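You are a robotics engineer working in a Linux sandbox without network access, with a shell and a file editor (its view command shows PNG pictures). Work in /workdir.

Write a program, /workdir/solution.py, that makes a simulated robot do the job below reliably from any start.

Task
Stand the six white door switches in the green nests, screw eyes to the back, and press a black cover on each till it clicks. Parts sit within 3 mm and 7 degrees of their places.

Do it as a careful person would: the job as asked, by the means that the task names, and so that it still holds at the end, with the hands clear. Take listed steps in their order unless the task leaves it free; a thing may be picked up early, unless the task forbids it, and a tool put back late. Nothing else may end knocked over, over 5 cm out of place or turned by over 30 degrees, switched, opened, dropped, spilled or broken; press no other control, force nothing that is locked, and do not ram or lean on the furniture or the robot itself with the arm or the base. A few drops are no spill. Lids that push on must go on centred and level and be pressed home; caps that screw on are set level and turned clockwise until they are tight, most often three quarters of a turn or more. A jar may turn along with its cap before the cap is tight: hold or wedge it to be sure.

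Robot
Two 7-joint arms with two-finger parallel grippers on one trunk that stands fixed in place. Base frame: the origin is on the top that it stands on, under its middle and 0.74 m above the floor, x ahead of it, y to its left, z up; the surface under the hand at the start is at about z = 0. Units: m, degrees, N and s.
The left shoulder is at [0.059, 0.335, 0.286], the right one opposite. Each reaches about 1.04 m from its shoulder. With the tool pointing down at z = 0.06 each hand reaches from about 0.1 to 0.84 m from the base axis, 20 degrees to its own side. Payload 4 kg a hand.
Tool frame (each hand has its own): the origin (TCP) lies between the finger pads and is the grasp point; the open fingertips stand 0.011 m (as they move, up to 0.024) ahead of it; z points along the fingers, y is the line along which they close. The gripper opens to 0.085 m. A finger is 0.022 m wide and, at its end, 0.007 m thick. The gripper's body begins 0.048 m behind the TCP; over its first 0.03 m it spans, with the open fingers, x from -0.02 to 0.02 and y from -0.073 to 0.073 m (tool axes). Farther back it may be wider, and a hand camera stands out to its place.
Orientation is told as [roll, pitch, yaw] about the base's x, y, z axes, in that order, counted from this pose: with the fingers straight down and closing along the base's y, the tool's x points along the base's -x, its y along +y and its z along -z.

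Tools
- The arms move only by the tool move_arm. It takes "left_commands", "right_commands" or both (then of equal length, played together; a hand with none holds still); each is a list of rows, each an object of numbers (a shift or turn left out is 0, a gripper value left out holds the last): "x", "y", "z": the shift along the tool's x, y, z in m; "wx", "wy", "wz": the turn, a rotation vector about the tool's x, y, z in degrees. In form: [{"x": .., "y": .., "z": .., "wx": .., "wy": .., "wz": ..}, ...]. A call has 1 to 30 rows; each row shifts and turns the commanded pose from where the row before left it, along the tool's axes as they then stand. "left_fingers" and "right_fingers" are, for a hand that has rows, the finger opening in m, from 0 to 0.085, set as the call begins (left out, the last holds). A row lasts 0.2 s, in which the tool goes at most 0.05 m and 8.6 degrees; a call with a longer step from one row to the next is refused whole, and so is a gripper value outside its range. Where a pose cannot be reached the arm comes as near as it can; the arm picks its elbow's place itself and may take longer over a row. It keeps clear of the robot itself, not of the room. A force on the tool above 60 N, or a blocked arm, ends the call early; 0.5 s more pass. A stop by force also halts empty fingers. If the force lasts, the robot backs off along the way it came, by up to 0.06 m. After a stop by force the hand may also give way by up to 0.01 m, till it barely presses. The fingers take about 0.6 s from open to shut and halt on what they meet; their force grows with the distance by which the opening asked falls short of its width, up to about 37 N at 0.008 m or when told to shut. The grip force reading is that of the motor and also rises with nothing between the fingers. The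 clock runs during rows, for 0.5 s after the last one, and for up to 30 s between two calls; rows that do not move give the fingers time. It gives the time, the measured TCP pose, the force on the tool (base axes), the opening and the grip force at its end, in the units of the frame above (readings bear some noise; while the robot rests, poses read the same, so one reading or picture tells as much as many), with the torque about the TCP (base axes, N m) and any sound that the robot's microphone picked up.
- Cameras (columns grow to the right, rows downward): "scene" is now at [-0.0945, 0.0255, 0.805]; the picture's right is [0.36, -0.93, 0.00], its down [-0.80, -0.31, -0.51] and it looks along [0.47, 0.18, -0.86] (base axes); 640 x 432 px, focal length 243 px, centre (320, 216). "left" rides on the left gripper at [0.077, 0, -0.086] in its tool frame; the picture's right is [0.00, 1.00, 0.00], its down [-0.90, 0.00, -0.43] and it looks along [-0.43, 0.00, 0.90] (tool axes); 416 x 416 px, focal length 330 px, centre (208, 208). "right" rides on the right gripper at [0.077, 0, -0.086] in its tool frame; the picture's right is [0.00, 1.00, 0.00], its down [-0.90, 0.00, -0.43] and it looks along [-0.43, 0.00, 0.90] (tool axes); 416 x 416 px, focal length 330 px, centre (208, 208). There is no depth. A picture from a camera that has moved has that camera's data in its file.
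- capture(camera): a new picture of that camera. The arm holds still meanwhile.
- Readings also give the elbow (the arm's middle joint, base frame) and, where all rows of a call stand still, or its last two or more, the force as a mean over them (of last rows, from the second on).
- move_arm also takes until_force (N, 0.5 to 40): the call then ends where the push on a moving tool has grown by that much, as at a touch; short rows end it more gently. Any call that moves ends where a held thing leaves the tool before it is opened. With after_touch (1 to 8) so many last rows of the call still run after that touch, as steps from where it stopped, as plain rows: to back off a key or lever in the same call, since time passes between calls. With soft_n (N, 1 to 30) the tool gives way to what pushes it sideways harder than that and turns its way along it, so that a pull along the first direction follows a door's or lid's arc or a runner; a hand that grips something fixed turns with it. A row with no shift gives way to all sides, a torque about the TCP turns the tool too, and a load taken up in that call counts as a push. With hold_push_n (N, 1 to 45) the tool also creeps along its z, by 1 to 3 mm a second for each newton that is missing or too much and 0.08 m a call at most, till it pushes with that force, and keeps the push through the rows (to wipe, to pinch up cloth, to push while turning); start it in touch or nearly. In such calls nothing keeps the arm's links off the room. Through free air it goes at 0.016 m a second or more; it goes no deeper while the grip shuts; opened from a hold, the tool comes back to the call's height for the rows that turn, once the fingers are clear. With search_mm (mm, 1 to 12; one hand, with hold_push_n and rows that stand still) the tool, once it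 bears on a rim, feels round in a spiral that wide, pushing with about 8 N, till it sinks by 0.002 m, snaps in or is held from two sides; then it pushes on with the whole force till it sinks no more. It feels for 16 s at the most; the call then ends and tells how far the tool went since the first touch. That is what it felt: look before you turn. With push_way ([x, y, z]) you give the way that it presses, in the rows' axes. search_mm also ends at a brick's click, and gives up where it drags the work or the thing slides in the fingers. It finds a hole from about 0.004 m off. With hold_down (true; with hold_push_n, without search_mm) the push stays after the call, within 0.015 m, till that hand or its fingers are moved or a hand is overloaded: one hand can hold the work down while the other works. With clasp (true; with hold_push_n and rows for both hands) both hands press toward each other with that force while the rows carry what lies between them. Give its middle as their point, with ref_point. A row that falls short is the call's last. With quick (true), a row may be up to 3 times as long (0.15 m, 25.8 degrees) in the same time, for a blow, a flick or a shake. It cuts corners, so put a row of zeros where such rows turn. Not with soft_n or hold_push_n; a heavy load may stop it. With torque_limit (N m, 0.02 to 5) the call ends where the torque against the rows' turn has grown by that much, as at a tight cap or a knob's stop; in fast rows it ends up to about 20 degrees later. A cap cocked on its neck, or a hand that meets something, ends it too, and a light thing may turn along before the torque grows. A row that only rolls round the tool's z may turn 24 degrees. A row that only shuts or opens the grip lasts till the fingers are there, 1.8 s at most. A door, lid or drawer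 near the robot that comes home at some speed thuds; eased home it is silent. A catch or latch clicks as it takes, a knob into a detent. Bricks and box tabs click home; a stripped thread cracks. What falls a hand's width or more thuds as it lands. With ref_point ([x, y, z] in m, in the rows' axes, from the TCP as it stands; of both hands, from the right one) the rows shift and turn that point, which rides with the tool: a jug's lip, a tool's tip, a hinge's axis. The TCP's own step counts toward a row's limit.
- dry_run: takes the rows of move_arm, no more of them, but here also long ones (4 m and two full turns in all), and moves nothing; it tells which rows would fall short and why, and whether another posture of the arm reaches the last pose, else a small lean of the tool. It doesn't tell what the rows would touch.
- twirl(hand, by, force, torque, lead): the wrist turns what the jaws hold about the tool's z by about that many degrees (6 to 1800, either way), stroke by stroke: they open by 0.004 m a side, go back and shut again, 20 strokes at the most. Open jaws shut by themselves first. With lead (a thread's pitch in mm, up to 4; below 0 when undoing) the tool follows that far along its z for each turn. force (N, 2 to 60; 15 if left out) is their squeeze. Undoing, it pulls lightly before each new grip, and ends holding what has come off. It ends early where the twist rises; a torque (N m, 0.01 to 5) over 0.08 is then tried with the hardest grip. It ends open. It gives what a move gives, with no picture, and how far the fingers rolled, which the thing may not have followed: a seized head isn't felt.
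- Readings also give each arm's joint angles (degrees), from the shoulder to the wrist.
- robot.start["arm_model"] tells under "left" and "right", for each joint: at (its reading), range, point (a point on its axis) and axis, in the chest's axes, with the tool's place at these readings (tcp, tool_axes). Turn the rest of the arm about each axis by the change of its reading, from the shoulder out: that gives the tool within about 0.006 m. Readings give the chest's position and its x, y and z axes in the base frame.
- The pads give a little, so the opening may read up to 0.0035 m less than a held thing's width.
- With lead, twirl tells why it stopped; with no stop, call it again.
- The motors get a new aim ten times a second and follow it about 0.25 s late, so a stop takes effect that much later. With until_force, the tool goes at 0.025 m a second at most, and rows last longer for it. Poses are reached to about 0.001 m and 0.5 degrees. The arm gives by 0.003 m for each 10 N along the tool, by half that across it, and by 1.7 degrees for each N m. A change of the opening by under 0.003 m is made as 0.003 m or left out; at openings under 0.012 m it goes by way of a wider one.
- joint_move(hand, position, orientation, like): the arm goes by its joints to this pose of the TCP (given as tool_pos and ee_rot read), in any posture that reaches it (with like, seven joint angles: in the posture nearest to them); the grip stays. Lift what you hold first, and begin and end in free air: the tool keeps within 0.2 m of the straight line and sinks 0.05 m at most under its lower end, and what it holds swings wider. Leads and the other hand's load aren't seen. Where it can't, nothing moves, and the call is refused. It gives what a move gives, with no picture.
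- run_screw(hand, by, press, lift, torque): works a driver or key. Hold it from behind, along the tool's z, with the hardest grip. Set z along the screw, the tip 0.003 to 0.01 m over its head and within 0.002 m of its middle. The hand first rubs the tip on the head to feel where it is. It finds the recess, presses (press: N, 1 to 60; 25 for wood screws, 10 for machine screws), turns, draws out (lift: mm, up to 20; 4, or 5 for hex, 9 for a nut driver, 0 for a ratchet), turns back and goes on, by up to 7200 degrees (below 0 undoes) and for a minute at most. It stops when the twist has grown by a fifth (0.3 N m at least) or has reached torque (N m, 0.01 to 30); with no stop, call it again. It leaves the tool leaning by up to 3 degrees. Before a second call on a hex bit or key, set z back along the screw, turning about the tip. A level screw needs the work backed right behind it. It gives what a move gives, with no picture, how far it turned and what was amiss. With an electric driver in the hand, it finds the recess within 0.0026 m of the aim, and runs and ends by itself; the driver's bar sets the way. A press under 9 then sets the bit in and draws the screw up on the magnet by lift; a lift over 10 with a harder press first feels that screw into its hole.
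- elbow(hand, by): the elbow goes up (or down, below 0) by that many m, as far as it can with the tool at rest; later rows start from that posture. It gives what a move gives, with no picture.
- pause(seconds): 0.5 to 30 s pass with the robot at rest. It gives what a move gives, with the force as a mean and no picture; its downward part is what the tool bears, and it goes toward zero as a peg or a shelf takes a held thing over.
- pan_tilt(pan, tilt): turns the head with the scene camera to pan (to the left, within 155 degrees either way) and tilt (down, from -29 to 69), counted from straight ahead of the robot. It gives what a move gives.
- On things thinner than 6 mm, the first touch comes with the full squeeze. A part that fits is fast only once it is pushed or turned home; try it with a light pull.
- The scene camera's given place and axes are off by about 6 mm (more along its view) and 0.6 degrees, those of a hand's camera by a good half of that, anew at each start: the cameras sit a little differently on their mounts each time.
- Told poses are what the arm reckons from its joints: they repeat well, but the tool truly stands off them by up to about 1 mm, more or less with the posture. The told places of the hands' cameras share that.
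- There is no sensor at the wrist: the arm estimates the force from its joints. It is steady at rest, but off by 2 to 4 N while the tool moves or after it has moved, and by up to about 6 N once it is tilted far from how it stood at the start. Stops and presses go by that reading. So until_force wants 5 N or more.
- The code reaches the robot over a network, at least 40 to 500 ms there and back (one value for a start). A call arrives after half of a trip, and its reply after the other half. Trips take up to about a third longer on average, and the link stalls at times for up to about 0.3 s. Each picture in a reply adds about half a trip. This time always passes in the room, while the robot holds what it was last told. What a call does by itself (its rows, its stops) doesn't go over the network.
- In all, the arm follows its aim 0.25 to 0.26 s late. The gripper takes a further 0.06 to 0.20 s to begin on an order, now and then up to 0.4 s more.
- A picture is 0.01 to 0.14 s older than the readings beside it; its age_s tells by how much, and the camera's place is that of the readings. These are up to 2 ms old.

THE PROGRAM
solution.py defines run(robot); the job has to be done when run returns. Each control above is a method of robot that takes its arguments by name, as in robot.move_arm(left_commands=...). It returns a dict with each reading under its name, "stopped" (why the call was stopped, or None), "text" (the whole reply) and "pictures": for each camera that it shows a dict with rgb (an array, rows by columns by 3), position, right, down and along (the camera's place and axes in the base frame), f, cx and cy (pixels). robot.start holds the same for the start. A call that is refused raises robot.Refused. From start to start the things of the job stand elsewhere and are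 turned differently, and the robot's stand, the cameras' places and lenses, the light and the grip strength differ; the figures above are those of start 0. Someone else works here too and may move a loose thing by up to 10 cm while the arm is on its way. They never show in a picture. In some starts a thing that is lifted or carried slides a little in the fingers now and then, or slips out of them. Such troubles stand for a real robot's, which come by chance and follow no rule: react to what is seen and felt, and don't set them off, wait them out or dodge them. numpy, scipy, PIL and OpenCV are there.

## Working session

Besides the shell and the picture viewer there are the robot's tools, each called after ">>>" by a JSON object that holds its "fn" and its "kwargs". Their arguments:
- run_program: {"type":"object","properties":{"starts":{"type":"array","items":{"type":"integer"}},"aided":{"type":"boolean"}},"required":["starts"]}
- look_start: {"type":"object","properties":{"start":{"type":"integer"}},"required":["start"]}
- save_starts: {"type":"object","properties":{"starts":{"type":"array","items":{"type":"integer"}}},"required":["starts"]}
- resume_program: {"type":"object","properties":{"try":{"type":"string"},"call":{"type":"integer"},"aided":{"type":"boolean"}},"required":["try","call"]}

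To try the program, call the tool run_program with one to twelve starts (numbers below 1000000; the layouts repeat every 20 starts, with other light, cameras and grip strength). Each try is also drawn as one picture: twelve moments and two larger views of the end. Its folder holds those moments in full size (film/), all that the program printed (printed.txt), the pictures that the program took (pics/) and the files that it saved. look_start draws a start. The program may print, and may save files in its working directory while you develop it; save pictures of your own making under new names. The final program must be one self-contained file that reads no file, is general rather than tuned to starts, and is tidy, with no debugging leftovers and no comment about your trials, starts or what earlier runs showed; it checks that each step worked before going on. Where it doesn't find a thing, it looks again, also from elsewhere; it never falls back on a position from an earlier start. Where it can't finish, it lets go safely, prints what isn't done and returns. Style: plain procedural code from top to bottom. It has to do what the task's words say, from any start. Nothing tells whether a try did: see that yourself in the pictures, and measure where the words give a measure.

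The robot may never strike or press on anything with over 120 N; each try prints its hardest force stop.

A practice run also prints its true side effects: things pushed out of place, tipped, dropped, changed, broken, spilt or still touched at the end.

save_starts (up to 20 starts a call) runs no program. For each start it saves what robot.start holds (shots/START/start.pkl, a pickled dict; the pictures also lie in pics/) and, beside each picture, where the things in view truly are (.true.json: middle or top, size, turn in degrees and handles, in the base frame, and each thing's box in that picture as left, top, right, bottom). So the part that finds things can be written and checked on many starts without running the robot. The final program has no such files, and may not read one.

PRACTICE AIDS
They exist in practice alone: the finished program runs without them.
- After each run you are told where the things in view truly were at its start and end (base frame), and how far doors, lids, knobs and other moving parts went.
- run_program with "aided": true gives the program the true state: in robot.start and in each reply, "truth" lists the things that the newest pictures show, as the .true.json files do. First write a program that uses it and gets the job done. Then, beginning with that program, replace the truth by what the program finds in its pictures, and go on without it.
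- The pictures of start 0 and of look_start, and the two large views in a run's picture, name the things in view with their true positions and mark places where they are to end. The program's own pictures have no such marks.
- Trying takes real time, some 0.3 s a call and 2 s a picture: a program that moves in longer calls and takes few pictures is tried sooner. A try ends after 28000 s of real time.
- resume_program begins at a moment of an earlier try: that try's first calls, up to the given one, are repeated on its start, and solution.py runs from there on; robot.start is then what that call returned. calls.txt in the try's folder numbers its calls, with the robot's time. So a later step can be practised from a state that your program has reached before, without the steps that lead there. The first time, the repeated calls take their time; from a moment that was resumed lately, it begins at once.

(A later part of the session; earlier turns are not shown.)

```bash
cd /workdir && cat src/3_moves.py src/5_debug.py rp.py t_state.py t_plan.py t_stock.py build.py
```

```text
# ---------------------------------------------------------------- moving

def tool_pose(hand):
    return frame(np.array(job.reading[hand + "_tool_pos"]) * 1000, turn(*job.reading[hand + "_ee_rot"]) @ DOWN)


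def grip_width(hand):
    return job.reading[hand + "_grip_width"] * 1000


def rows(start, path):
    steps = [gap(a, b) * (0.001, 0.001, 0.001, 1, 1, 1) for a, b in zip([start] + path, path)]
    return [dict(zip(("x", "y", "z", "wx", "wy", "wz"), map(float, step))) for step in steps]


def move(hand, path, **options):
    """Play a list of poses; says whether it ran to its end."""
    for i in range(0, len(path), 30):
        part = path[i:i + 30]
        job.reading = job.robot.move_arm(**{hand + "_commands": rows(job.aim[hand], part)}, **options)
        job.heard += str(job.reading.get("heard", ""))
        note("    move", hand, len(part), options, part[-1], "err", (tool_pose(hand) - part[-1])[:3, 3].round(1), round(length(gap(part[-1], tool_pose(hand))[3:]), 1), "F", job.reading[hand + "_contact_force"], "w", round(grip_width(hand), 1), job.reading["stopped"], job.reading.get("heard", ""), quiet=not (job.reading["stopped"] or job.reading.get("heard") or not close(part[-1], tool_pose(hand), 1.5, 1)))  #D
        job.aim[hand] = tool_pose(hand) if job.reading["stopped"] else part[-1]
        if job.reading["stopped"]:
            return False
    return True


def line(start, end, stride=40.0):
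    step = gap(start, end)
    count = max(1, math.ceil(length(step[:3]) / stride), math.ceil(length(step[3:]) / 8))
    return [start @ nudge(step * (i + 1) / count) for i in range(count)]


def arrive(hand, path):
    """Follow a path through free air to its very end. The aim is kept in step with the readings."""
    goal = path[-1]
    for _ in range(3):
        if not move(hand, path + [goal]):
            return False
        miss = gap(goal, tool_pose(hand))
        if close(goal, tool_pose(hand), 1.5, 1):
            job.aim[hand] = goal @ nudge(0.3 * miss)
            return True
        job.aim[hand] = tool_pose(hand)
        if length(miss[:3]) > 25 or length(job.reading[hand + "_contact_force"]) > 10:
            break
        path = line(job.aim[hand], goal)
    return False


def go_straight(hand, goal):
    return arrive(hand, line(job.aim[hand], goal))


def feel_to(hand, goal, force=8, stride=5):
    """Go straight to a pose, but stop at a touch; says whether there was none."""
    return move(hand, line(job.aim[hand], goal, stride), until_force=force)


def set_fingers(hand, opening):
    if opening == 0 or abs(grip_width(hand) - opening) > 2:
        move(hand, [job.aim[hand]], **{hand + "_fingers": opening / 1000})


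def polar(hand, pose):
    """The wrist's distance and bearing from the shoulder, the TCP's height, the tool's lean, and its roll from that bearing.

    The wrist can't roll through the bearing itself, so paths are made in these terms, with the roll between 0 and 360.
    """
    x, y, _ = apply(pose, WRIST) - SHOULDER[hand]
    lean = swing(-UP, pose[:3, 2])
    upright = nudge(np.r_[0, 0, 0, -lean])[:3, :3] @ pose[:3, :3] @ DOWN
    bearing = math.degrees(math.atan2(y, x))
    roll = (math.degrees(math.atan2(upright[1, 0], upright[0, 0])) - bearing) % 360
    return np.array([math.hypot(x, y), bearing, pose[2, 3], lean[0], lean[1], roll])


def from_polar(hand, values):
    distance, bearing, z, lean_x, lean_y, roll = values
    axes = nudge(np.array([0, 0, 0, lean_x, lean_y, 0]))[:3, :3] @ turn(z=bearing + roll) @ DOWN
    place = SHOULDER[hand] + turn(z=bearing)[:, 0] * distance - axes @ WRIST
    return frame((place[0], place[1], z), axes)


def stretch(hand, pose):
    return length(apply(pose, WRIST) - SHOULDER[hand])


def in_reach(hand, pose):
    values = polar(hand, pose)
    return 255 < stretch(hand, pose) < 715 and values[0] > 170 and 12 < values[5] < 348


def sweep(hand, start, end, timing):
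    """Poses between two sets of polar values. Timing gives for each value the part of the way over which it changes."""
    def pose_at(share):
        return from_polar(hand, start + (end - start) * [np.interp(share, part, (0, 1)) for part in timing])

    shares = np.linspace(0, 1, 21)
    poses = [pose_at(share) for share in shares]
    steps = np.array([gap(a, b) for a, b in zip(poses, poses[1:])])
    effort = np.r_[0, np.cumsum(np.maximum(length(steps[:, :3]) / 36, length(steps[:, 3:]) / 7) + 1e-6)]
    return [pose_at(share) for share in np.interp(np.linspace(0, effort[-1], math.ceil(effort[-1]) + 1), effort, shares)]


def routes(hand, start, goal, points, heights):
    """Clear ways to a pose, the lowest and plainest first: each goes up, across and down."""
    first, last = polar(hand, start), polar(hand, goal)
    if start is job.aim[hand]:
        joints = job.reading[hand + "_joint angles"]
        first[5] += 360 * round((180 - SIDE[hand] * (joints[4] + joints[6]) - first[5]) / 360)
    farthest = max(730, stretch(hand, start) + 1)
    even, early, late = (0, 1), (0, 0.5), (0.5, 1)
    levels = [0] + [level for level in (100, 120, 145, 180, 240, 330) if level > min(start[2, 3], goal[2, 3])]
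    for level, (out, around), turning in product(levels, ((even, even), (early, late), (late, early)), (even, early, late)):
        first[2], last[2] = max(start[2, 3], level), max(goal[2, 3], level)
        across = sweep(hand, first, last, (out, around, out, turning, turning, turning))
        if (all(stretch(hand, pose) < farthest for pose in across)
                and all(room(heights, points, pose) > 10 for a, b in zip(across, across[1:]) for pose in line(a, b, 15))):
            legs = [(start, across[0]), None, (across[-1], goal)]
            yield [line(*leg) if leg else across[1:] for leg in legs if not (leg and close(*leg, 0.01, 0.01))]


def rehearse(hand, legs):
    """Ask the robot whether it can follow these legs."""
    stride = math.ceil(sum(map(len, legs)) / (30 - len(legs)))
    path = [pose for leg in legs for pose in leg[::-stride][::-1]]
    answer = job.robot.dry_run(**{hand + "_commands": rows(job.aim[hand], path)})
    if hand + " hand would fall short" in answer: note("    dry run", hand, len(path), str(answer[hand + " hand would fall short"])[:200])  #D
    return hand + " hand would fall short" not in answer


def carried_points(opening, kind=None, pose=None):
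    points = hand_points(round(opening))
    return np.r_[points, apply(pose, kind.shape.hull)] if kind else points


def travel(hand, goal):
    """Take a hand, with what it holds, over everything on the bench to a pose."""
    held = (job.held.kind, job.held.pose) if job.held else ()
    for legs in islice(routes(hand, job.aim[hand], goal, carried_points(grip_width(hand), *held), height_map()), 6):
        if rehearse(hand, legs):
            job.parked.discard(hand)
            return all(arrive(hand, leg) for leg in legs)
    return False


def park(hand):
    """Hold an arm up at its own side. There is a wall on the right, so that arm points straight ahead."""
    for distance, z, roll in product((380, 300), (340, 200), (180, polar(hand, job.aim[hand])[5])):
        if hand not in job.parked and travel(hand, from_polar(hand, (distance, PARKING[hand], z, 0, 0, roll))):
            job.parked.add(hand)
    if hand not in job.parked: note("park failed", hand)  #D


def make_way_for(hand):
    park("left" if hand == "right" else "right")


def capture(hand):
    shot = job.robot.capture(camera=hand)["pictures"][hand]
    axes = Rotation.from_matrix(np.c_[shot["right"], shot["down"], shot["along"]]).as_matrix() @ MOUNT[:3, :3].T
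    return picture(shot, hand, frame(tool_pose(hand)[:3, 3], axes), grip_width(hand))


def view(target, distance, variant=0, hands=tuple(SIDE)):
    """Take a picture of a place on the bench from about straight above, with an empty hand. Variants look from other sides."""
    heights, options = height_map(), []
    for hand, yaw, lean in product(hands, range(0, 360, 30), (25, 10, -5)):
        axes = turn(y=lean, z=yaw) @ DOWN
        pose = frame(np.array([*target[:2], 0]) - axes @ apply(MOUNT, (0, 0, distance)), axes)
        if in_reach(hand, pose) and room(heights, hand_points(OPEN), pose) > 10:
            values, now = polar(hand, pose), polar(hand, job.aim[hand])
            cost = abs(lean - (10 if variant else 25)) * 15 + abs(values[0] - 450) * 0.5 + 100 * (hand in job.parked)
            options.append((cost + abs(abs(values[5] - now[5]) - (120 if variant else 0)) * 0.6, hand, pose))
    for _, hand, pose in sorted(options, key=lambda option: option[0])[:10]:
        make_way_for(hand)
        if travel(hand, pose):
            if hand not in job.calibrated:
                set_fingers(hand, 40)
                narrow = capture(hand)
                set_fingers(hand, OPEN)
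                calibrate([narrow, capture(hand)])
            set_fingers(hand, OPEN)
            return capture(hand)
    note("no view of", target)  #D
    return None




# ---- debug
import pickle, time, traceback, os
DBG = Record(log=[], n=0, shown={}, verbose=bool(os.environ.get("VERB")), t0=time.time(), out=".", file=None)


def fmt(a):
    if isinstance(a, np.ndarray) and a.shape == (4, 4):
        R = a[:3, :3] @ DOWN if a[2, 2] < -0.3 and False else a[:3, :3]
        return "<%.1f %.1f %.1f|%.1f %.1f %.1f>" % (*a[:3, 3], *Rotation.from_matrix(R).as_euler("xyz", degrees=True))
    if isinstance(a, (list, tuple)):
        return "[" + " ".join(map(fmt, a)) + "]"
    if isinstance(a, np.ndarray):
        return "(" + " ".join("%g" % v for v in a.ravel()) + ")"
    return str(a)


def note(*a, quiet=False):
    if quiet: return
    line_ = "%3d %4d/%3d " % (DBG.n, time.time() - DBG.t0, time.process_time()) + " ".join(map(fmt, a))
    if DBG.file: DBG.file.write(line_ + "\n"); DBG.file.flush()
    if DBG.verbose: print(line_)


def show(pic, shape, pose, blockers):
    if getattr(DBG, "pic", None) is not pic:
        DBG.pic = pic
        DBG.im = cv2.resize((255 * np.clip(pic.rgb[..., ::-1] / 255, 0, 1) ** 0.7).astype(np.uint8), None, fx=2, fy=2, interpolation=cv2.INTER_CUBIC)
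    i = visible(pic, shape, pose, blockers)
    for u, v in (project(pic, apply(inv(pic.camera) @ pose, shape.points[i])) + 0.5) * 2:
        DBG.im[int(v), int(u)] = (0, 255, 255) if shape is FIXTURE else (0, 0, 255)
    cv2.imwrite(f"{DBG.out}/fit_{getattr(pic, 'n', 0):03d}.jpg", DBG.im, [cv2.IMWRITE_JPEG_QUALITY, 92])


class Recorder:
    def __init__(self, robot):
        self.robot, self.start, self.Refused = robot, robot.start, robot.Refused
        self.f = open("record.pkl", "wb")
        self.dump("start", {}, robot.start)

    def dump(self, name, kw, reply):
        r = {k: v for k, v in reply.items() if k != "pictures"}
        r["pictures"] = {c: {**p, "rgb": cv2.imencode(".png", p["rgb"])[1]} for c, p in reply.get("pictures", {}).items()}
        pickle.dump((name, kw, r), self.f); self.f.flush()

    def __getattr__(self, name):
        def call(**kw):
            reply = getattr(self.robot, name)(**kw)
            DBG.n += 1
            self.dump(name, kw, reply)
            return reply
        return call


_picture = picture


def picture(*a):
    pic = _picture(*a)
    pic.n = DBG.n
    return pic


class Stop(Exception): pass


_run = run


def run(robot):
    try: _run(robot)
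    except Stop: print("stopped early")


def debug_begin(robot):
    DBG.n = 0
    DBG.file = open(f"{DBG.out}/log.txt", "w")
    return robot if getattr(robot, "replay", False) is True else Recorder(robot)
import pickle,sys,os,re,importlib.util,numpy as np,cv2
def load_mod(path='/workdir/solution.py'):
    sp=importlib.util.spec_from_file_location('sol',path); m=importlib.util.module_from_spec(sp); sp.loader.exec_module(m); return m
def record(d):
    out=[]
    with open(d+'/record.pkl','rb') as f:
        while True:
            try: n,k,r=pickle.load(f)
            except Exception: break
            for p in r['pictures'].values(): p['rgb']=cv2.imdecode(p['rgb'],1)
            out.append((n,k,r))
    return out
class End(BaseException): pass
class Replay:
    replay=True
    class Refused(Exception): pass
    def __init__(s,rec,stop=None): s.rec=rec; s.i=0; s.start=rec[0][2]; s.stop=stop or len(rec)-1
    def __getattr__(s,name):
        def call(**kw):
            s.i+=1; s.mod.DBG.n=s.i
            if s.i>s.stop or s.rec[s.i][0]!=name: raise End(f'{s.i} {name}')
            return s.rec[s.i][2]
        return call
def replay(d,stop=None,mod=None,verbose=False):
    S=load_mod(mod or d+'/solution.py'); R=Replay(record(d),stop); R.mod=S
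    os.makedirs('/tmp/rp',exist_ok=True); S.DBG.out='/tmp/rp'; S.DBG.verbose=verbose
    try: S.run(R)
    except End as e: print('replay ended',e)
    return S
def mounts(S,d):
    m={}
    for l in open(d+'/log.txt'):
        g=re.match(r'.* calibrate (\w+) \S+ \((.*)\)',l)
        if g: m.setdefault(g[1],[]).append(np.array(g[2].split(),float))
    return {h:S.MOUNT@S.nudge(np.mean(m[h][-2:],0)) if h in m else S.MOUNT for h in S.SIDE}
def pics(S,d,which=None):
    S.job.mount=mounts(S,d); S.job.held=None; out={}
    class Rb:
        def capture(s,camera): return s.r
    S.job.robot=Rb()
    for i,(n,k,r) in enumerate(record(d)):
        if 'left_tool_pos' in r: S.job.reading=r
        if n=='capture' and (which is None or i in which):
            S.job.robot.r=r; S.DBG.n=i; out[i]=S.capture(k['camera'])
    return out
from rp import *
import copy
d=sys.argv[1]; O=replay(d,int(sys.argv[2]))
j=dict(vars(O.job)); j.pop('robot')
def plain(p): return dict(kind=p.kind.name,pose=p.pose,score=getattr(p,'score',1))
j['loose']=[plain(p) for p in j['loose']]; j['fitted']=[[plain(p) for p in f] for f in j['fitted']]; j['held']=None
pickle.dump(j,open('/tmp/state_%s_%s.pkl'%(d.split('/')[-1],sys.argv[2]),'wb'))
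from rp import *
import time
from itertools import islice
def load_state(S,f):
    j=pickle.load(open(f,'rb')); vars(S.job).update(j)
    conv=lambda p:S.Record(kind=getattr(S,p['kind'].upper()),pose=p['pose'],score=p['score'],seen=None)
    S.job.loose=[conv(p) for p in j['loose']]; S.job.fitted=[[conv(p) for p in f] for f in j['fitted']]
if __name__=='__main__':
  for f in sys.argv[1:]:
    S=load_mod(); load_state(S,f); kind=S.COVER; print(f)
    an=S.height_map(without=[p[0] for p in S.job.fitted if p])
    for part in S.candidates(kind):
        h=S.height_map(without=[part])
        for pl in (S.fitting_plans,S.shifting_plans):
            t=time.time(); r=list(islice(pl(part,h,an),30))
            print(' ',S.fmt(part.pose),pl.__name__,len(r),round(time.time()-t,1),*([r[0].hand,r[0].grasp.width,r[0].grasp.opening,S.fmt(part.pose@r[0].grasp.pose),S.fmt(r[0].target)] if r else []))
from rp import *
import time
S=load_mod(); d=sys.argv[1]; S.DBG.verbose=True; S.DBG.out='/tmp/rp'; os.makedirs('/tmp/rp',exist_ok=True)
P=pics(S,d,[int(a) for a in sys.argv[2:]])
fx=[l for l in open(d+'/log.txt') if ' fixture ' in l][0]; v=[float(a) for a in re.findall(r'-?\d+\.\d+',fx.split('<')[1])]
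S.job.fixture=S.frame(v[:3],S.turn(*v[3:])); S.job.fitted=[[]]; S.job.free=np.zeros(S.MAP_SIZE,bool)
for n,p in P.items():
    S.DBG.n=n; S.job.loose=[]; t=time.time(); S.take_stock(p); print(round(time.time()-t,1),'s')
H=S.height_map(); cv2.imwrite('v/h.png',cv2.applyColorMap(np.clip(np.sqrt(H)*13,0,255).astype(np.uint8),cv2.COLORMAP_JET).T.T.transpose(1,0,2)[::-1,::-1])
import sys,glob,re
final=len(sys.argv)>1 and sys.argv[1]=='final'
files=sorted(glob.glob('/workdir/src/[1-4]_*.py'))+([] if final else ['/workdir/src/5_debug.py'])
t=''.join(open(f).read() for f in files)
if final: t=''.join(l for l in t.splitlines(True) if not l.rstrip().endswith('#D'))
open(sys.argv[2] if len(sys.argv)>2 else '/workdir/solution.py','w').write(t)
print(len(t.splitlines()),'lines')
```

```bash
cd /workdir && grep -n "" runs/009_start34/log.txt | awk -F: '$1>0' | grep -E " see | unknown |gone|NO PLAN|PLAN|not there" | cut -c1-190 | tail -50; ls runs/009_start34 | head -80
```

```text
65: 65  155/ 21   see switch 0.54 [0.81 0.68 0.98 0.09 (89 145 239)] <307.7 -57.0 3.8|-0.1 43.6 -19.8>
73: 80  179/ 23 PLAN switch left nest 4 part <307.1 -124.9 3.3|0.1 43.5 -3.9> tool <333.4 -126.8 39.6|179.9 -28.5 176.0> to <274.9 79.7 54.4|179.9 15.2 -179.8> 17.6 33
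74: 83  181/ 23   see switch 0.56 [0.85 0.68 0.99 0.09 (87 131 211)] <307.2 -124.8 3.6|-0.1 44.0 -4.3>
75: 83  184/ 25   see switch 0.5 [0.79 0.64 1.0 0.12 (119 167 210)] <226.7 -126.0 3.1|0.0 43.4 0.4>
83: 98  208/ 26 PLAN switch left nest 5 part <227.0 -64.9 2.9|0.1 42.8 13.3> tool <252.2 -59.0 39.6|179.9 -27.8 -166.7> to <274.6 25.7 55.0|-180.0 15.2 -179.8> 17.6 33
84:101  211/ 26   see switch 0.61 [0.87 0.7 0.98 0.06 (92 147 201)] <227.5 -65.1 2.9|0.1 42.7 13.3>
85:101  211/ 26   see switch 0.54 [0.77 0.65 0.98 0.04 (91 142 205)] <227.1 -126.5 2.9|-0.1 42.9 0.5>
94:120  241/ 28 PLAN switch right nest 3 part <227.1 -126.5 2.9|-0.1 42.9 0.5> tool <253.1 -126.2 39.5|-179.9 -27.9 -179.5> to <274.3 133.7 54.7|179.9 15.2 -179.9> 17.6 33
97:128  253/ 30 PLAN switch right nest 3 part <227.1 -126.5 2.9|-0.1 42.9 0.5> tool <253.1 -126.2 39.5|-179.9 -27.9 -179.5> to <274.3 133.7 54.7|179.9 15.2 -179.9> 17.6 33
98:133  262/ 30   see switch 0.55 [0.85 0.67 0.98 0.1 (89 146 204)] <226.8 -125.9 3.3|-0.4 43.2 0.5>
107:151  291/ 31 PLAN cover left nest 0 part <403.6 339.9 0.1|0.1 0.1 103.1> tool <404.4 337.1 26.0|179.9 -0.1 -76.9> to <360.0 134.1 59.9|179.9 0.2 -179.9> 22.4 37
109:156  297/ 32   see cover 0.64 [0.78 0.75 0.99 0.02 (22 35 56)] <404.4 338.7 0.8|-0.1 -0.0 103.0>
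121:174  328/ 33 PLAN cover left nest 1 part <318.1 255.3 0.0|-0.2 -0.1 120.8> tool <319.6 252.6 25.9|-179.8 0.1 -59.2> to <360.5 80.4 59.2|179.9 0.3 -179.8> 22.4 37
122:177  333/ 33   see cover 0.55 [0.71 0.68 1.0 0.03 (22 36 50)] <318.3 254.7 0.5|-0.0 -0.3 120.8>
123:177  333/ 33   gone cover <420.7 182.5 0.2|-0.3 -0.1 -64.1>
135:199  378/ 34 PLAN cover right nest 2 part <186.0 182.4 0.1|0.1 0.0 -37.2> tool <183.6 184.2 26.0|179.9 -0.0 142.8> to <360.2 26.1 59.6|180.0 0.3 -179.9> 22.4 37
136:203  385/ 34   see cover 0.54 [0.76 0.65 1.0 0.04 (20 39 59)] <185.4 181.7 0.9|0.1 -0.5 -36.9>
148:222  416/ 36 PLAN cover right nest 3 part <189.1 35.0 0.1|-0.4 -0.0 -70.8> tool <188.3 37.9 26.0|-179.6 0.0 109.2> to <286.0 134.0 59.2|179.9 0.3 -179.9> 22.4 37
149:225  420/ 36   see cover 0.57 [0.76 0.68 1.0 0.04 (18 29 35)] <188.6 34.2 0.7|-0.2 -0.2 -70.9>
161:244  451/ 38 PLAN cover right nest None part <424.2 108.4 0.1|-0.1 -0.3 -90.9> tool <424.2 108.5 23.0|-179.7 0.0 179.1> to <199.0 80.2 24.9|-180.0 0.1 -90.0> 49.5 64
162:248  455/ 38   see cover 0.58 [0.78 0.73 1.0 0.1 (23 50 74)] <424.1 107.3 1.1|0.2 -0.5 -91.3>
164:264  490/ 39   see cover 0.72 [0.8 0.8 1.0 0.0 (24 46 58)] <199.6 80.5 0.3|-0.0 -0.1 0.3>
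165:267  495/ 39   see cover 0.73 [0.71 0.89 0.99 0.0 (27 39 53)] <200.5 79.9 0.4|-0.0 -0.2 0.7>
166:270  501/ 39   see cover 0.66 [0.79 0.75 1.0 0.01 (22 36 46)] <200.5 80.7 0.6|0.1 -0.2 0.4>
167:271  501/ 39 PLAN cover right nest 4 part <200.5 80.7 0.6|0.1 -0.2 0.4> tool <197.4 80.6 26.4|179.9 0.2 -179.6> to <286.0 80.3 59.5|179.9 0.2 -179.9> 22.4 37
168:275  505/ 39   see cover 0.6 [0.77 0.71 1.0 0.04 (23 44 69)] <199.7 80.7 1.3|-0.1 -0.2 0.4>
181:293  536/ 40 NO PLAN []
186:325  594/ 42   unknown cover 0.14 [0.38 0.57 1.0 0.61 (144 163 174)] 2948 <229.7 543.1 0.0|-0.0 -0.0 -179.1>
187:325  594/ 43   see switch 0.43 [0.52 0.66 0.99 0.09 (5 28 156)] <156.4 891.0 11.0|95.0 -0.0 -14.6>
188:325  595/ 43   see cover 0.68 [0.74 0.81 0.97 0.0 (28 38 50)] <416.7 239.2 -0.0|0.2 -0.0 -62.3>
189:325  595/ 44   unknown cover 0.16 [0.34 0.59 0.49 0.07 (92 96 109)] 594 <303.0 410.0 12.1|99.9 -0.0 179.7>
190:325  596/ 44   unknown cover 0.17 [0.46 0.55 0.99 0.55 (99 175 193)] 2877 <229.0 547.3 -0.0|0.1 -0.1 -0.4>
191:325  596/ 44   unknown cover 0.23 [0.37 0.85 0.48 0.08 (96 101 112)] 689 <190.0 414.7 12.1|-99.4 0.0 -179.5>
192:325  597/ 45   see cover 0.82 [0.8 0.92 0.99 0.0 (27 39 47)] <417.1 240.3 0.0|0.2 -0.1 -62.7>
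193:325  598/ 45   see cover 0.79 [0.84 0.91 0.96 0.0 (14 33 48)] <418.5 241.7 0.0|-0.1 -0.0 -63.0>
194:325  599/ 47   unknown switch 0.34 [0.49 0.65 0.93 0.21 (103 167 204)] 1218 <335.8 -332.0 14.8|178.1 -86.3 98.5>
195:325  601/ 48   unknown switch 0.25 [0.53 0.52 0.96 0.3 (133 212 229)] 1333 <332.6 -313.2 35.5|179.9 19.9 146.4>
196:325  601/ 49   unknown switch 0.21 [0.3 0.68 0.6 0.04 (67 76 221)] 496 <390.9 -287.7 35.5|179.9 19.9 -120.8>
197:325  601/ 49   see cover 0.45 [0.56 0.69 0.88 0.0 (17 27 44)] <418.1 229.4 15.0|179.9 17.9 107.9>
198:325  602/ 49 NO PLAN [<418.1 229.4 15.0|179.9 17.9 107.9>]
202:352  664/ 51   unknown cover 0.14 [0.39 0.59 1.0 0.61 (144 163 175)] 2933 <229.6 543.0 -0.0|-0.0 -0.0 -179.2>
203:352  664/ 52   see cover 0.7 [0.75 0.82 0.98 0.0 (26 37 49)] <416.5 239.2 0.1|0.2 -0.2 -62.3>
204:352  665/ 52   unknown cover 0.17 [0.43 0.56 0.99 0.52 (85 167 189)] 2880 <229.3 543.7 -0.0|0.0 -0.0 14.1>
205:352  665/ 53   unknown cover 0.2 [0.31 0.76 0.53 0.09 (90 99 109)] 459 <174.5 409.9 12.0|99.8 0.0 -179.4>
206:352  666/ 54   see cover 0.77 [0.78 0.88 0.99 0.0 (26 36 45)] <417.1 240.1 0.1|0.1 -0.1 -62.8>
207:352  666/ 54   see cover 0.81 [0.84 0.91 0.97 0.0 (11 33 49)] <418.5 241.4 0.1|-0.1 -0.0 -62.5>
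208:352  668/ 55   unknown switch 0.36 [0.51 0.69 0.84 0.12 (70 154 204)] 1209 <329.5 -326.1 3.0|0.1 42.8 63.1>
209:352  669/ 56   unknown switch 0.24 [0.52 0.53 0.96 0.34 (115 196 228)] 1348 <336.9 -297.0 15.0|-178.6 -85.9 -86.9>
210:352  670/ 57   unknown switch 0.23 [0.3 0.74 0.58 0.03 (66 75 217)] 500 <391.4 -288.2 35.5|179.6 20.1 -106.4>
211:352  670/ 57   see cover 0.45 [0.61 0.63 0.96 0.04 (16 28 36)] <415.6 234.3 15.1|179.9 17.8 111.2>
calls.txt
film
film.png
fit_012.jpg
fit_015.jpg
fit_018.jpg
fit_021.jpg
fit_024.jpg
fit_029.jpg
fit_037.jpg
fit_043.jpg
fit_047.jpg
fit_055.jpg
fit_061.jpg
fit_065.jpg
fit_073.jpg
fit_079.jpg
fit_083.jpg
fit_091.jpg
fit_097.jpg
fit_101.jpg
fit_109.jpg
fit_115.jpg
fit_133.jpg
fit_141.jpg
fit_147.jpg
fit_156.jpg
fit_164.jpg
fit_173.jpg
fit_177.jpg
fit_185.jpg
fit_195.jpg
fit_203.jpg
fit_211.jpg
fit_221.jpg
fit_225.jpg
fit_233.jpg
fit_243.jpg
fit_248.jpg
fit_264.jpg
fit_267.jpg
fit_270.jpg
fit_275.jpg
fit_283.jpg
fit_293.jpg
fit_300.jpg
fit_303.jpg
fit_306.jpg
fit_314.jpg
fit_325.jpg
fit_331.jpg
fit_334.jpg
fit_340.jpg
fit_352.jpg
log.txt
pics
printed.txt
record.pkl
solution.py
```

```bash
cd /workdir && grep -E "gone|NO PLAN|PLAN|not there|FAILED|LOST|SLID|no view|park failed" runs/009_start28/log.txt | cut -c1-220 | head -70; grep -c "dry run" runs/009_start28/log.txt
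```

```text
 28  108/ 19 PLAN switch right nest 0 part <387.0 92.7 3.1|0.3 43.2 -19.1> tool <409.3 84.7 42.3|179.8 -19.2 160.8> to <343.7 283.8 54.8|180.0 24.0 180.0> 17.6 33
 36  131/ 21 PLAN switch right nest 0 part <387.0 92.7 3.1|0.3 43.2 -19.1> tool <409.3 84.7 42.3|179.8 -19.2 160.8> to <343.7 283.8 54.8|180.0 24.0 180.0> 17.6 33
 49  171/ 25   in hand [0.58 (0.8 0 0.6 0.3 0.3 -0.2)] [0.72 (1.1 -0 0.1 0.4 2.6 -0.3)] SLID
 59  188/ 26 PLAN switch right nest 1 part <306.9 92.8 3.5|0.5 43.9 -18.8> tool <331.9 83.9 39.7|179.6 -28.9 161.0> to <347.5 230.0 55.1|179.9 15.0 179.9> 17.6 33
 82  234/ 31 PLAN switch right nest 2 part <386.4 22.4 3.1|0.1 42.9 6.2> tool <409.8 24.9 42.4|179.9 -18.9 -173.8> to <344.3 176.0 55.5|-180.0 24.0 179.9> 17.6 33
100  265/ 33 PLAN switch right nest 3 part <226.0 84.8 3.2|0.1 43.3 13.3> tool <251.5 90.8 39.6|179.9 -28.3 -166.7> to <274.1 284.0 55.2|180.0 14.9 179.9> 17.6 33
118  299/ 35 PLAN switch right nest 4 part <305.9 24.7 3.5|-0.3 43.9 -4.5> tool <332.5 22.8 39.6|-179.8 -28.9 175.6> to <273.5 230.1 55.1|-180.0 15.0 180.0> 17.6 33
136  332/ 38 PLAN switch right nest 5 part <226.3 22.9 3.1|-0.4 43.3 -0.0> tool <252.5 23.2 39.5|-179.7 -28.3 -179.9> to <273.6 176.0 55.4|-179.9 15.0 179.9> 17.6 33
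156  371/ 39 PLAN cover left nest 1 part <484.4 473.6 0.0|0.3 -0.1 -146.7> tool <484.6 473.9 27.4|179.7 -9.9 33.4> to <362.3 229.7 60.7|180.0 -10.0 179.9> 22.4 37
179  424/ 41 PLAN cover left nest 2 part <377.9 388.2 -0.1|0.1 -0.7 -88.3> tool <377.7 391.5 25.7|179.9 0.7 91.7> to <359.7 176.2 59.3|-180.0 0.0 180.0> 22.4 37
207  490/ 42 PLAN cover right nest 0 part <161.8 272.3 -0.2|-0.2 -0.1 -24.0> tool <159.1 273.6 25.7|179.8 -0.1 -24.0> to <359.8 283.9 59.2|-179.9 -0.1 -0.0> 22.4 37
232  542/ 44 PLAN cover right nest 3 part <206.9 215.9 0.8|-0.2 0.0 8.9> tool <204.0 215.6 26.7|-179.8 -0.0 -171.1> to <287.2 284.3 60.2|179.9 0.1 179.9> 22.4 37
257  604/ 45   in hand [0.39 (0.2 -0.2 0.1 0 -0 0.1)] [0.68 (-0.5 -0 -1.7 0.2 7.1 -0.1)] SLID
273  645/ 47   in hand [0.58 (-0.5 0.1 -0.5 0.2 0.2 -0.1)] [0.69 (-0.1 0 -0.2 0.3 2.5 -0)] SLID
307  736/ 50   in hand [0.57 (-0.7 0.1 -0.6 0.1 0.4 -0.1)] [0.69 (0.1 0 -0.7 0.2 3.2 -0.1)] SLID
328  787/ 51 DELIVERY FAILED
333  796/ 52 PLAN cover right nest 3 part <207.8 216.5 0.2|-0.0 -0.1 8.2> tool <204.7 216.0 26.0|-180.0 0.1 -171.8> to <288.2 284.3 59.9|180.0 0.2 -179.9> 22.4 37
360  850/ 54 PLAN cover left nest None part <148.6 491.6 -0.0|-0.3 -0.0 37.8> tool <144.8 488.9 27.9|-179.7 -15.0 -142.3> to <196.1 141.4 30.0|180.0 -15.0 180.0> 22.4 37
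381  910/ 55 PLAN cover right nest 4 part <200.6 141.2 0.3|-0.1 -0.2 0.2> tool <197.5 141.2 26.1|-179.9 0.2 -179.8> to <285.5 230.6 59.4|-180.0 0.2 180.0> 22.4 37
405  963/ 58 DELIVERY FAILED
410  971/ 59 PLAN cover right nest 4 part <200.9 140.7 0.2|-0.0 -0.2 -0.0> tool <197.8 140.7 26.1|-180.0 0.2 180.0> to <289.3 229.8 49.6|-180.0 0.2 179.9> 22.4 37
429 1009/ 61 DELIVERY FAILED
434 1016/ 61 PLAN cover right nest 4 part <201.6 140.5 0.2|-0.0 -0.2 -0.2> tool <198.6 140.5 26.1|-180.0 0.2 179.8> to <289.3 229.8 49.6|-180.0 0.2 179.9> 22.4 37
453 1052/ 63 DELIVERY FAILED
458 1060/ 64 PLAN cover right nest 4 part <202.2 140.5 0.2|-0.0 -0.2 0.4> tool <199.1 140.5 26.1|-180.0 0.2 -179.6> to <289.3 229.8 49.6|-180.0 0.2 179.9> 22.4 37
477 1098/ 66 DELIVERY FAILED
482 1105/ 67 PLAN cover right nest 4 part <203.6 139.8 0.2|-0.0 -0.2 0.4> tool <200.5 139.8 26.1|-180.0 0.2 -179.6> to <289.3 229.8 49.6|-180.0 0.2 179.9> 22.4 37
501 1143/ 69 DELIVERY FAILED
506 1151/ 70 PLAN cover right nest 4 part <203.6 139.4 0.3|-0.0 -0.2 0.7> tool <200.5 139.4 26.1|-180.0 0.2 -179.3> to <289.3 229.8 49.6|-180.0 0.2 179.9> 22.4 37
525 1188/ 71 DELIVERY FAILED
530 1195/ 72 PLAN cover right nest 4 part <204.1 139.4 0.2|-0.1 -0.2 0.8> tool <201.0 139.4 26.1|-179.9 0.2 -179.2> to <289.3 229.8 49.6|-180.0 0.2 179.9> 22.4 37
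549 1232/ 74 DELIVERY FAILED
554 1239/ 75 PLAN cover right nest 4 part <204.2 139.5 0.2|-0.0 -0.2 0.6> tool <201.1 139.5 26.1|-180.0 0.2 -179.4> to <289.3 229.8 49.6|-180.0 0.2 179.9> 22.4 37
573 1276/ 77 DELIVERY FAILED
578 1282/ 78 PLAN cover right nest 4 part <204.2 139.9 0.2|-0.0 -0.2 0.5> tool <201.2 139.9 26.1|-180.0 0.2 -179.5> to <289.3 229.8 49.6|-180.0 0.2 179.9> 22.4 37
597 1317/ 79 DELIVERY FAILED
602 1323/ 80 PLAN cover right nest 4 part <203.6 139.5 0.2|0.0 -0.2 0.3> tool <200.6 139.5 26.0|180.0 0.2 -179.7> to <289.3 229.8 49.6|-180.0 0.2 179.9> 22.4 37
621 1360/ 82 DELIVERY FAILED
626 1367/ 83 PLAN cover right nest 4 part <204.7 139.1 0.2|-0.0 -0.2 0.5> tool <201.6 139.1 26.1|-180.0 0.2 -179.5> to <289.3 229.8 49.6|-180.0 0.2 179.9> 22.4 37
645 1404/ 85 DELIVERY FAILED
650 1410/ 86 PLAN cover right nest 4 part <205.2 138.6 0.2|-0.0 -0.2 0.5> tool <202.1 138.5 26.0|-180.0 0.2 -179.5> to <289.3 229.8 49.6|-180.0 0.2 179.9> 22.4 37
669 1447/ 87 DELIVERY FAILED
674 1454/ 88 PLAN cover right nest 4 part <205.2 138.2 0.2|-0.0 -0.2 0.6> tool <202.1 138.2 26.1|-180.0 0.2 -179.4> to <289.3 229.8 49.6|-180.0 0.2 179.9> 22.4 37
693 1491/ 90 DELIVERY FAILED
698 1497/ 91 PLAN cover right nest 4 part <205.7 138.3 0.2|-0.0 -0.2 0.4> tool <202.6 138.3 26.1|-180.0 0.2 -179.6> to <289.3 229.8 49.6|-180.0 0.2 179.9> 22.4 37
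717 1536/ 93 DELIVERY FAILED
722 1543/ 94 PLAN cover right nest 4 part <205.9 137.6 0.2|-0.1 -0.2 0.8> tool <202.9 137.6 26.1|-179.9 0.2 -179.2> to <289.3 229.8 49.6|-180.0 0.2 179.9> 22.4 37
741 1583/ 96 DELIVERY FAILED
746 1590/ 97 PLAN cover right nest 4 part <206.3 136.8 0.2|-0.0 -0.2 0.5> tool <203.2 136.7 26.0|-180.0 0.2 -179.5> to <289.3 229.8 49.6|-180.0 0.2 179.9> 22.4 37
765 1630/ 99 DELIVERY FAILED
770 1637/ 99 PLAN cover right nest 4 part <206.4 136.7 0.2|-0.1 -0.2 0.8> tool <203.4 136.7 26.1|-179.9 0.2 -179.2> to <289.3 229.8 49.6|-180.0 0.2 179.9> 22.4 37
789 1673/101 DELIVERY FAILED
794 1680/102 PLAN cover right nest 4 part <206.2 136.4 0.2|-0.0 -0.2 0.6> tool <203.1 136.4 26.0|-180.0 0.2 -179.4> to <289.3 229.8 49.6|-180.0 0.2 179.9> 22.4 37
813 1718/104 DELIVERY FAILED
818 1725/105 PLAN cover right nest 4 part <205.8 136.1 0.2|-0.0 -0.2 0.5> tool <202.7 136.1 26.1|-180.0 0.2 -179.5> to <289.3 229.8 49.6|-180.0 0.2 179.9> 22.4 37
837 1766/107 DELIVERY FAILED
842 1773/108 PLAN cover right nest 4 part <205.6 136.0 0.2|-0.0 -0.2 0.6> tool <202.5 136.0 26.1|-180.0 0.2 -179.4> to <289.3 229.8 49.6|-180.0 0.2 179.9> 22.4 37
861 1810/110 DELIVERY FAILED
866 1816/110 PLAN cover right nest 4 part <205.9 135.5 0.2|-0.1 -0.2 0.3> tool <202.8 135.5 26.0|-179.9 0.2 -179.7> to <289.3 229.8 49.6|-180.0 0.2 179.9> 22.4 37
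885 1852/112 DELIVERY FAILED
890 1859/113 PLAN cover right nest 4 part <206.0 135.5 0.2|-0.0 -0.2 0.9> tool <202.9 135.5 26.1|-180.0 0.2 -179.1> to <289.3 229.8 49.6|-180.0 0.2 179.9> 22.4 37
909 1898/115 DELIVERY FAILED
914 1905/116 PLAN cover right nest 4 part <206.4 135.4 0.2|-0.0 -0.3 0.8> tool <203.3 135.4 26.0|-180.0 0.3 -179.2> to <289.3 229.8 49.6|-180.0 0.2 179.9> 22.4 37
933 1945/118 DELIVERY FAILED
939 1954/119 PLAN cover right nest 4 part <207.5 135.2 0.2|-0.0 -0.2 0.6> tool <204.4 135.2 26.0|-180.0 0.2 -179.4> to <289.3 229.8 49.6|-180.0 0.2 179.9> 22.4 37
958 1991/121 DELIVERY FAILED
0
```

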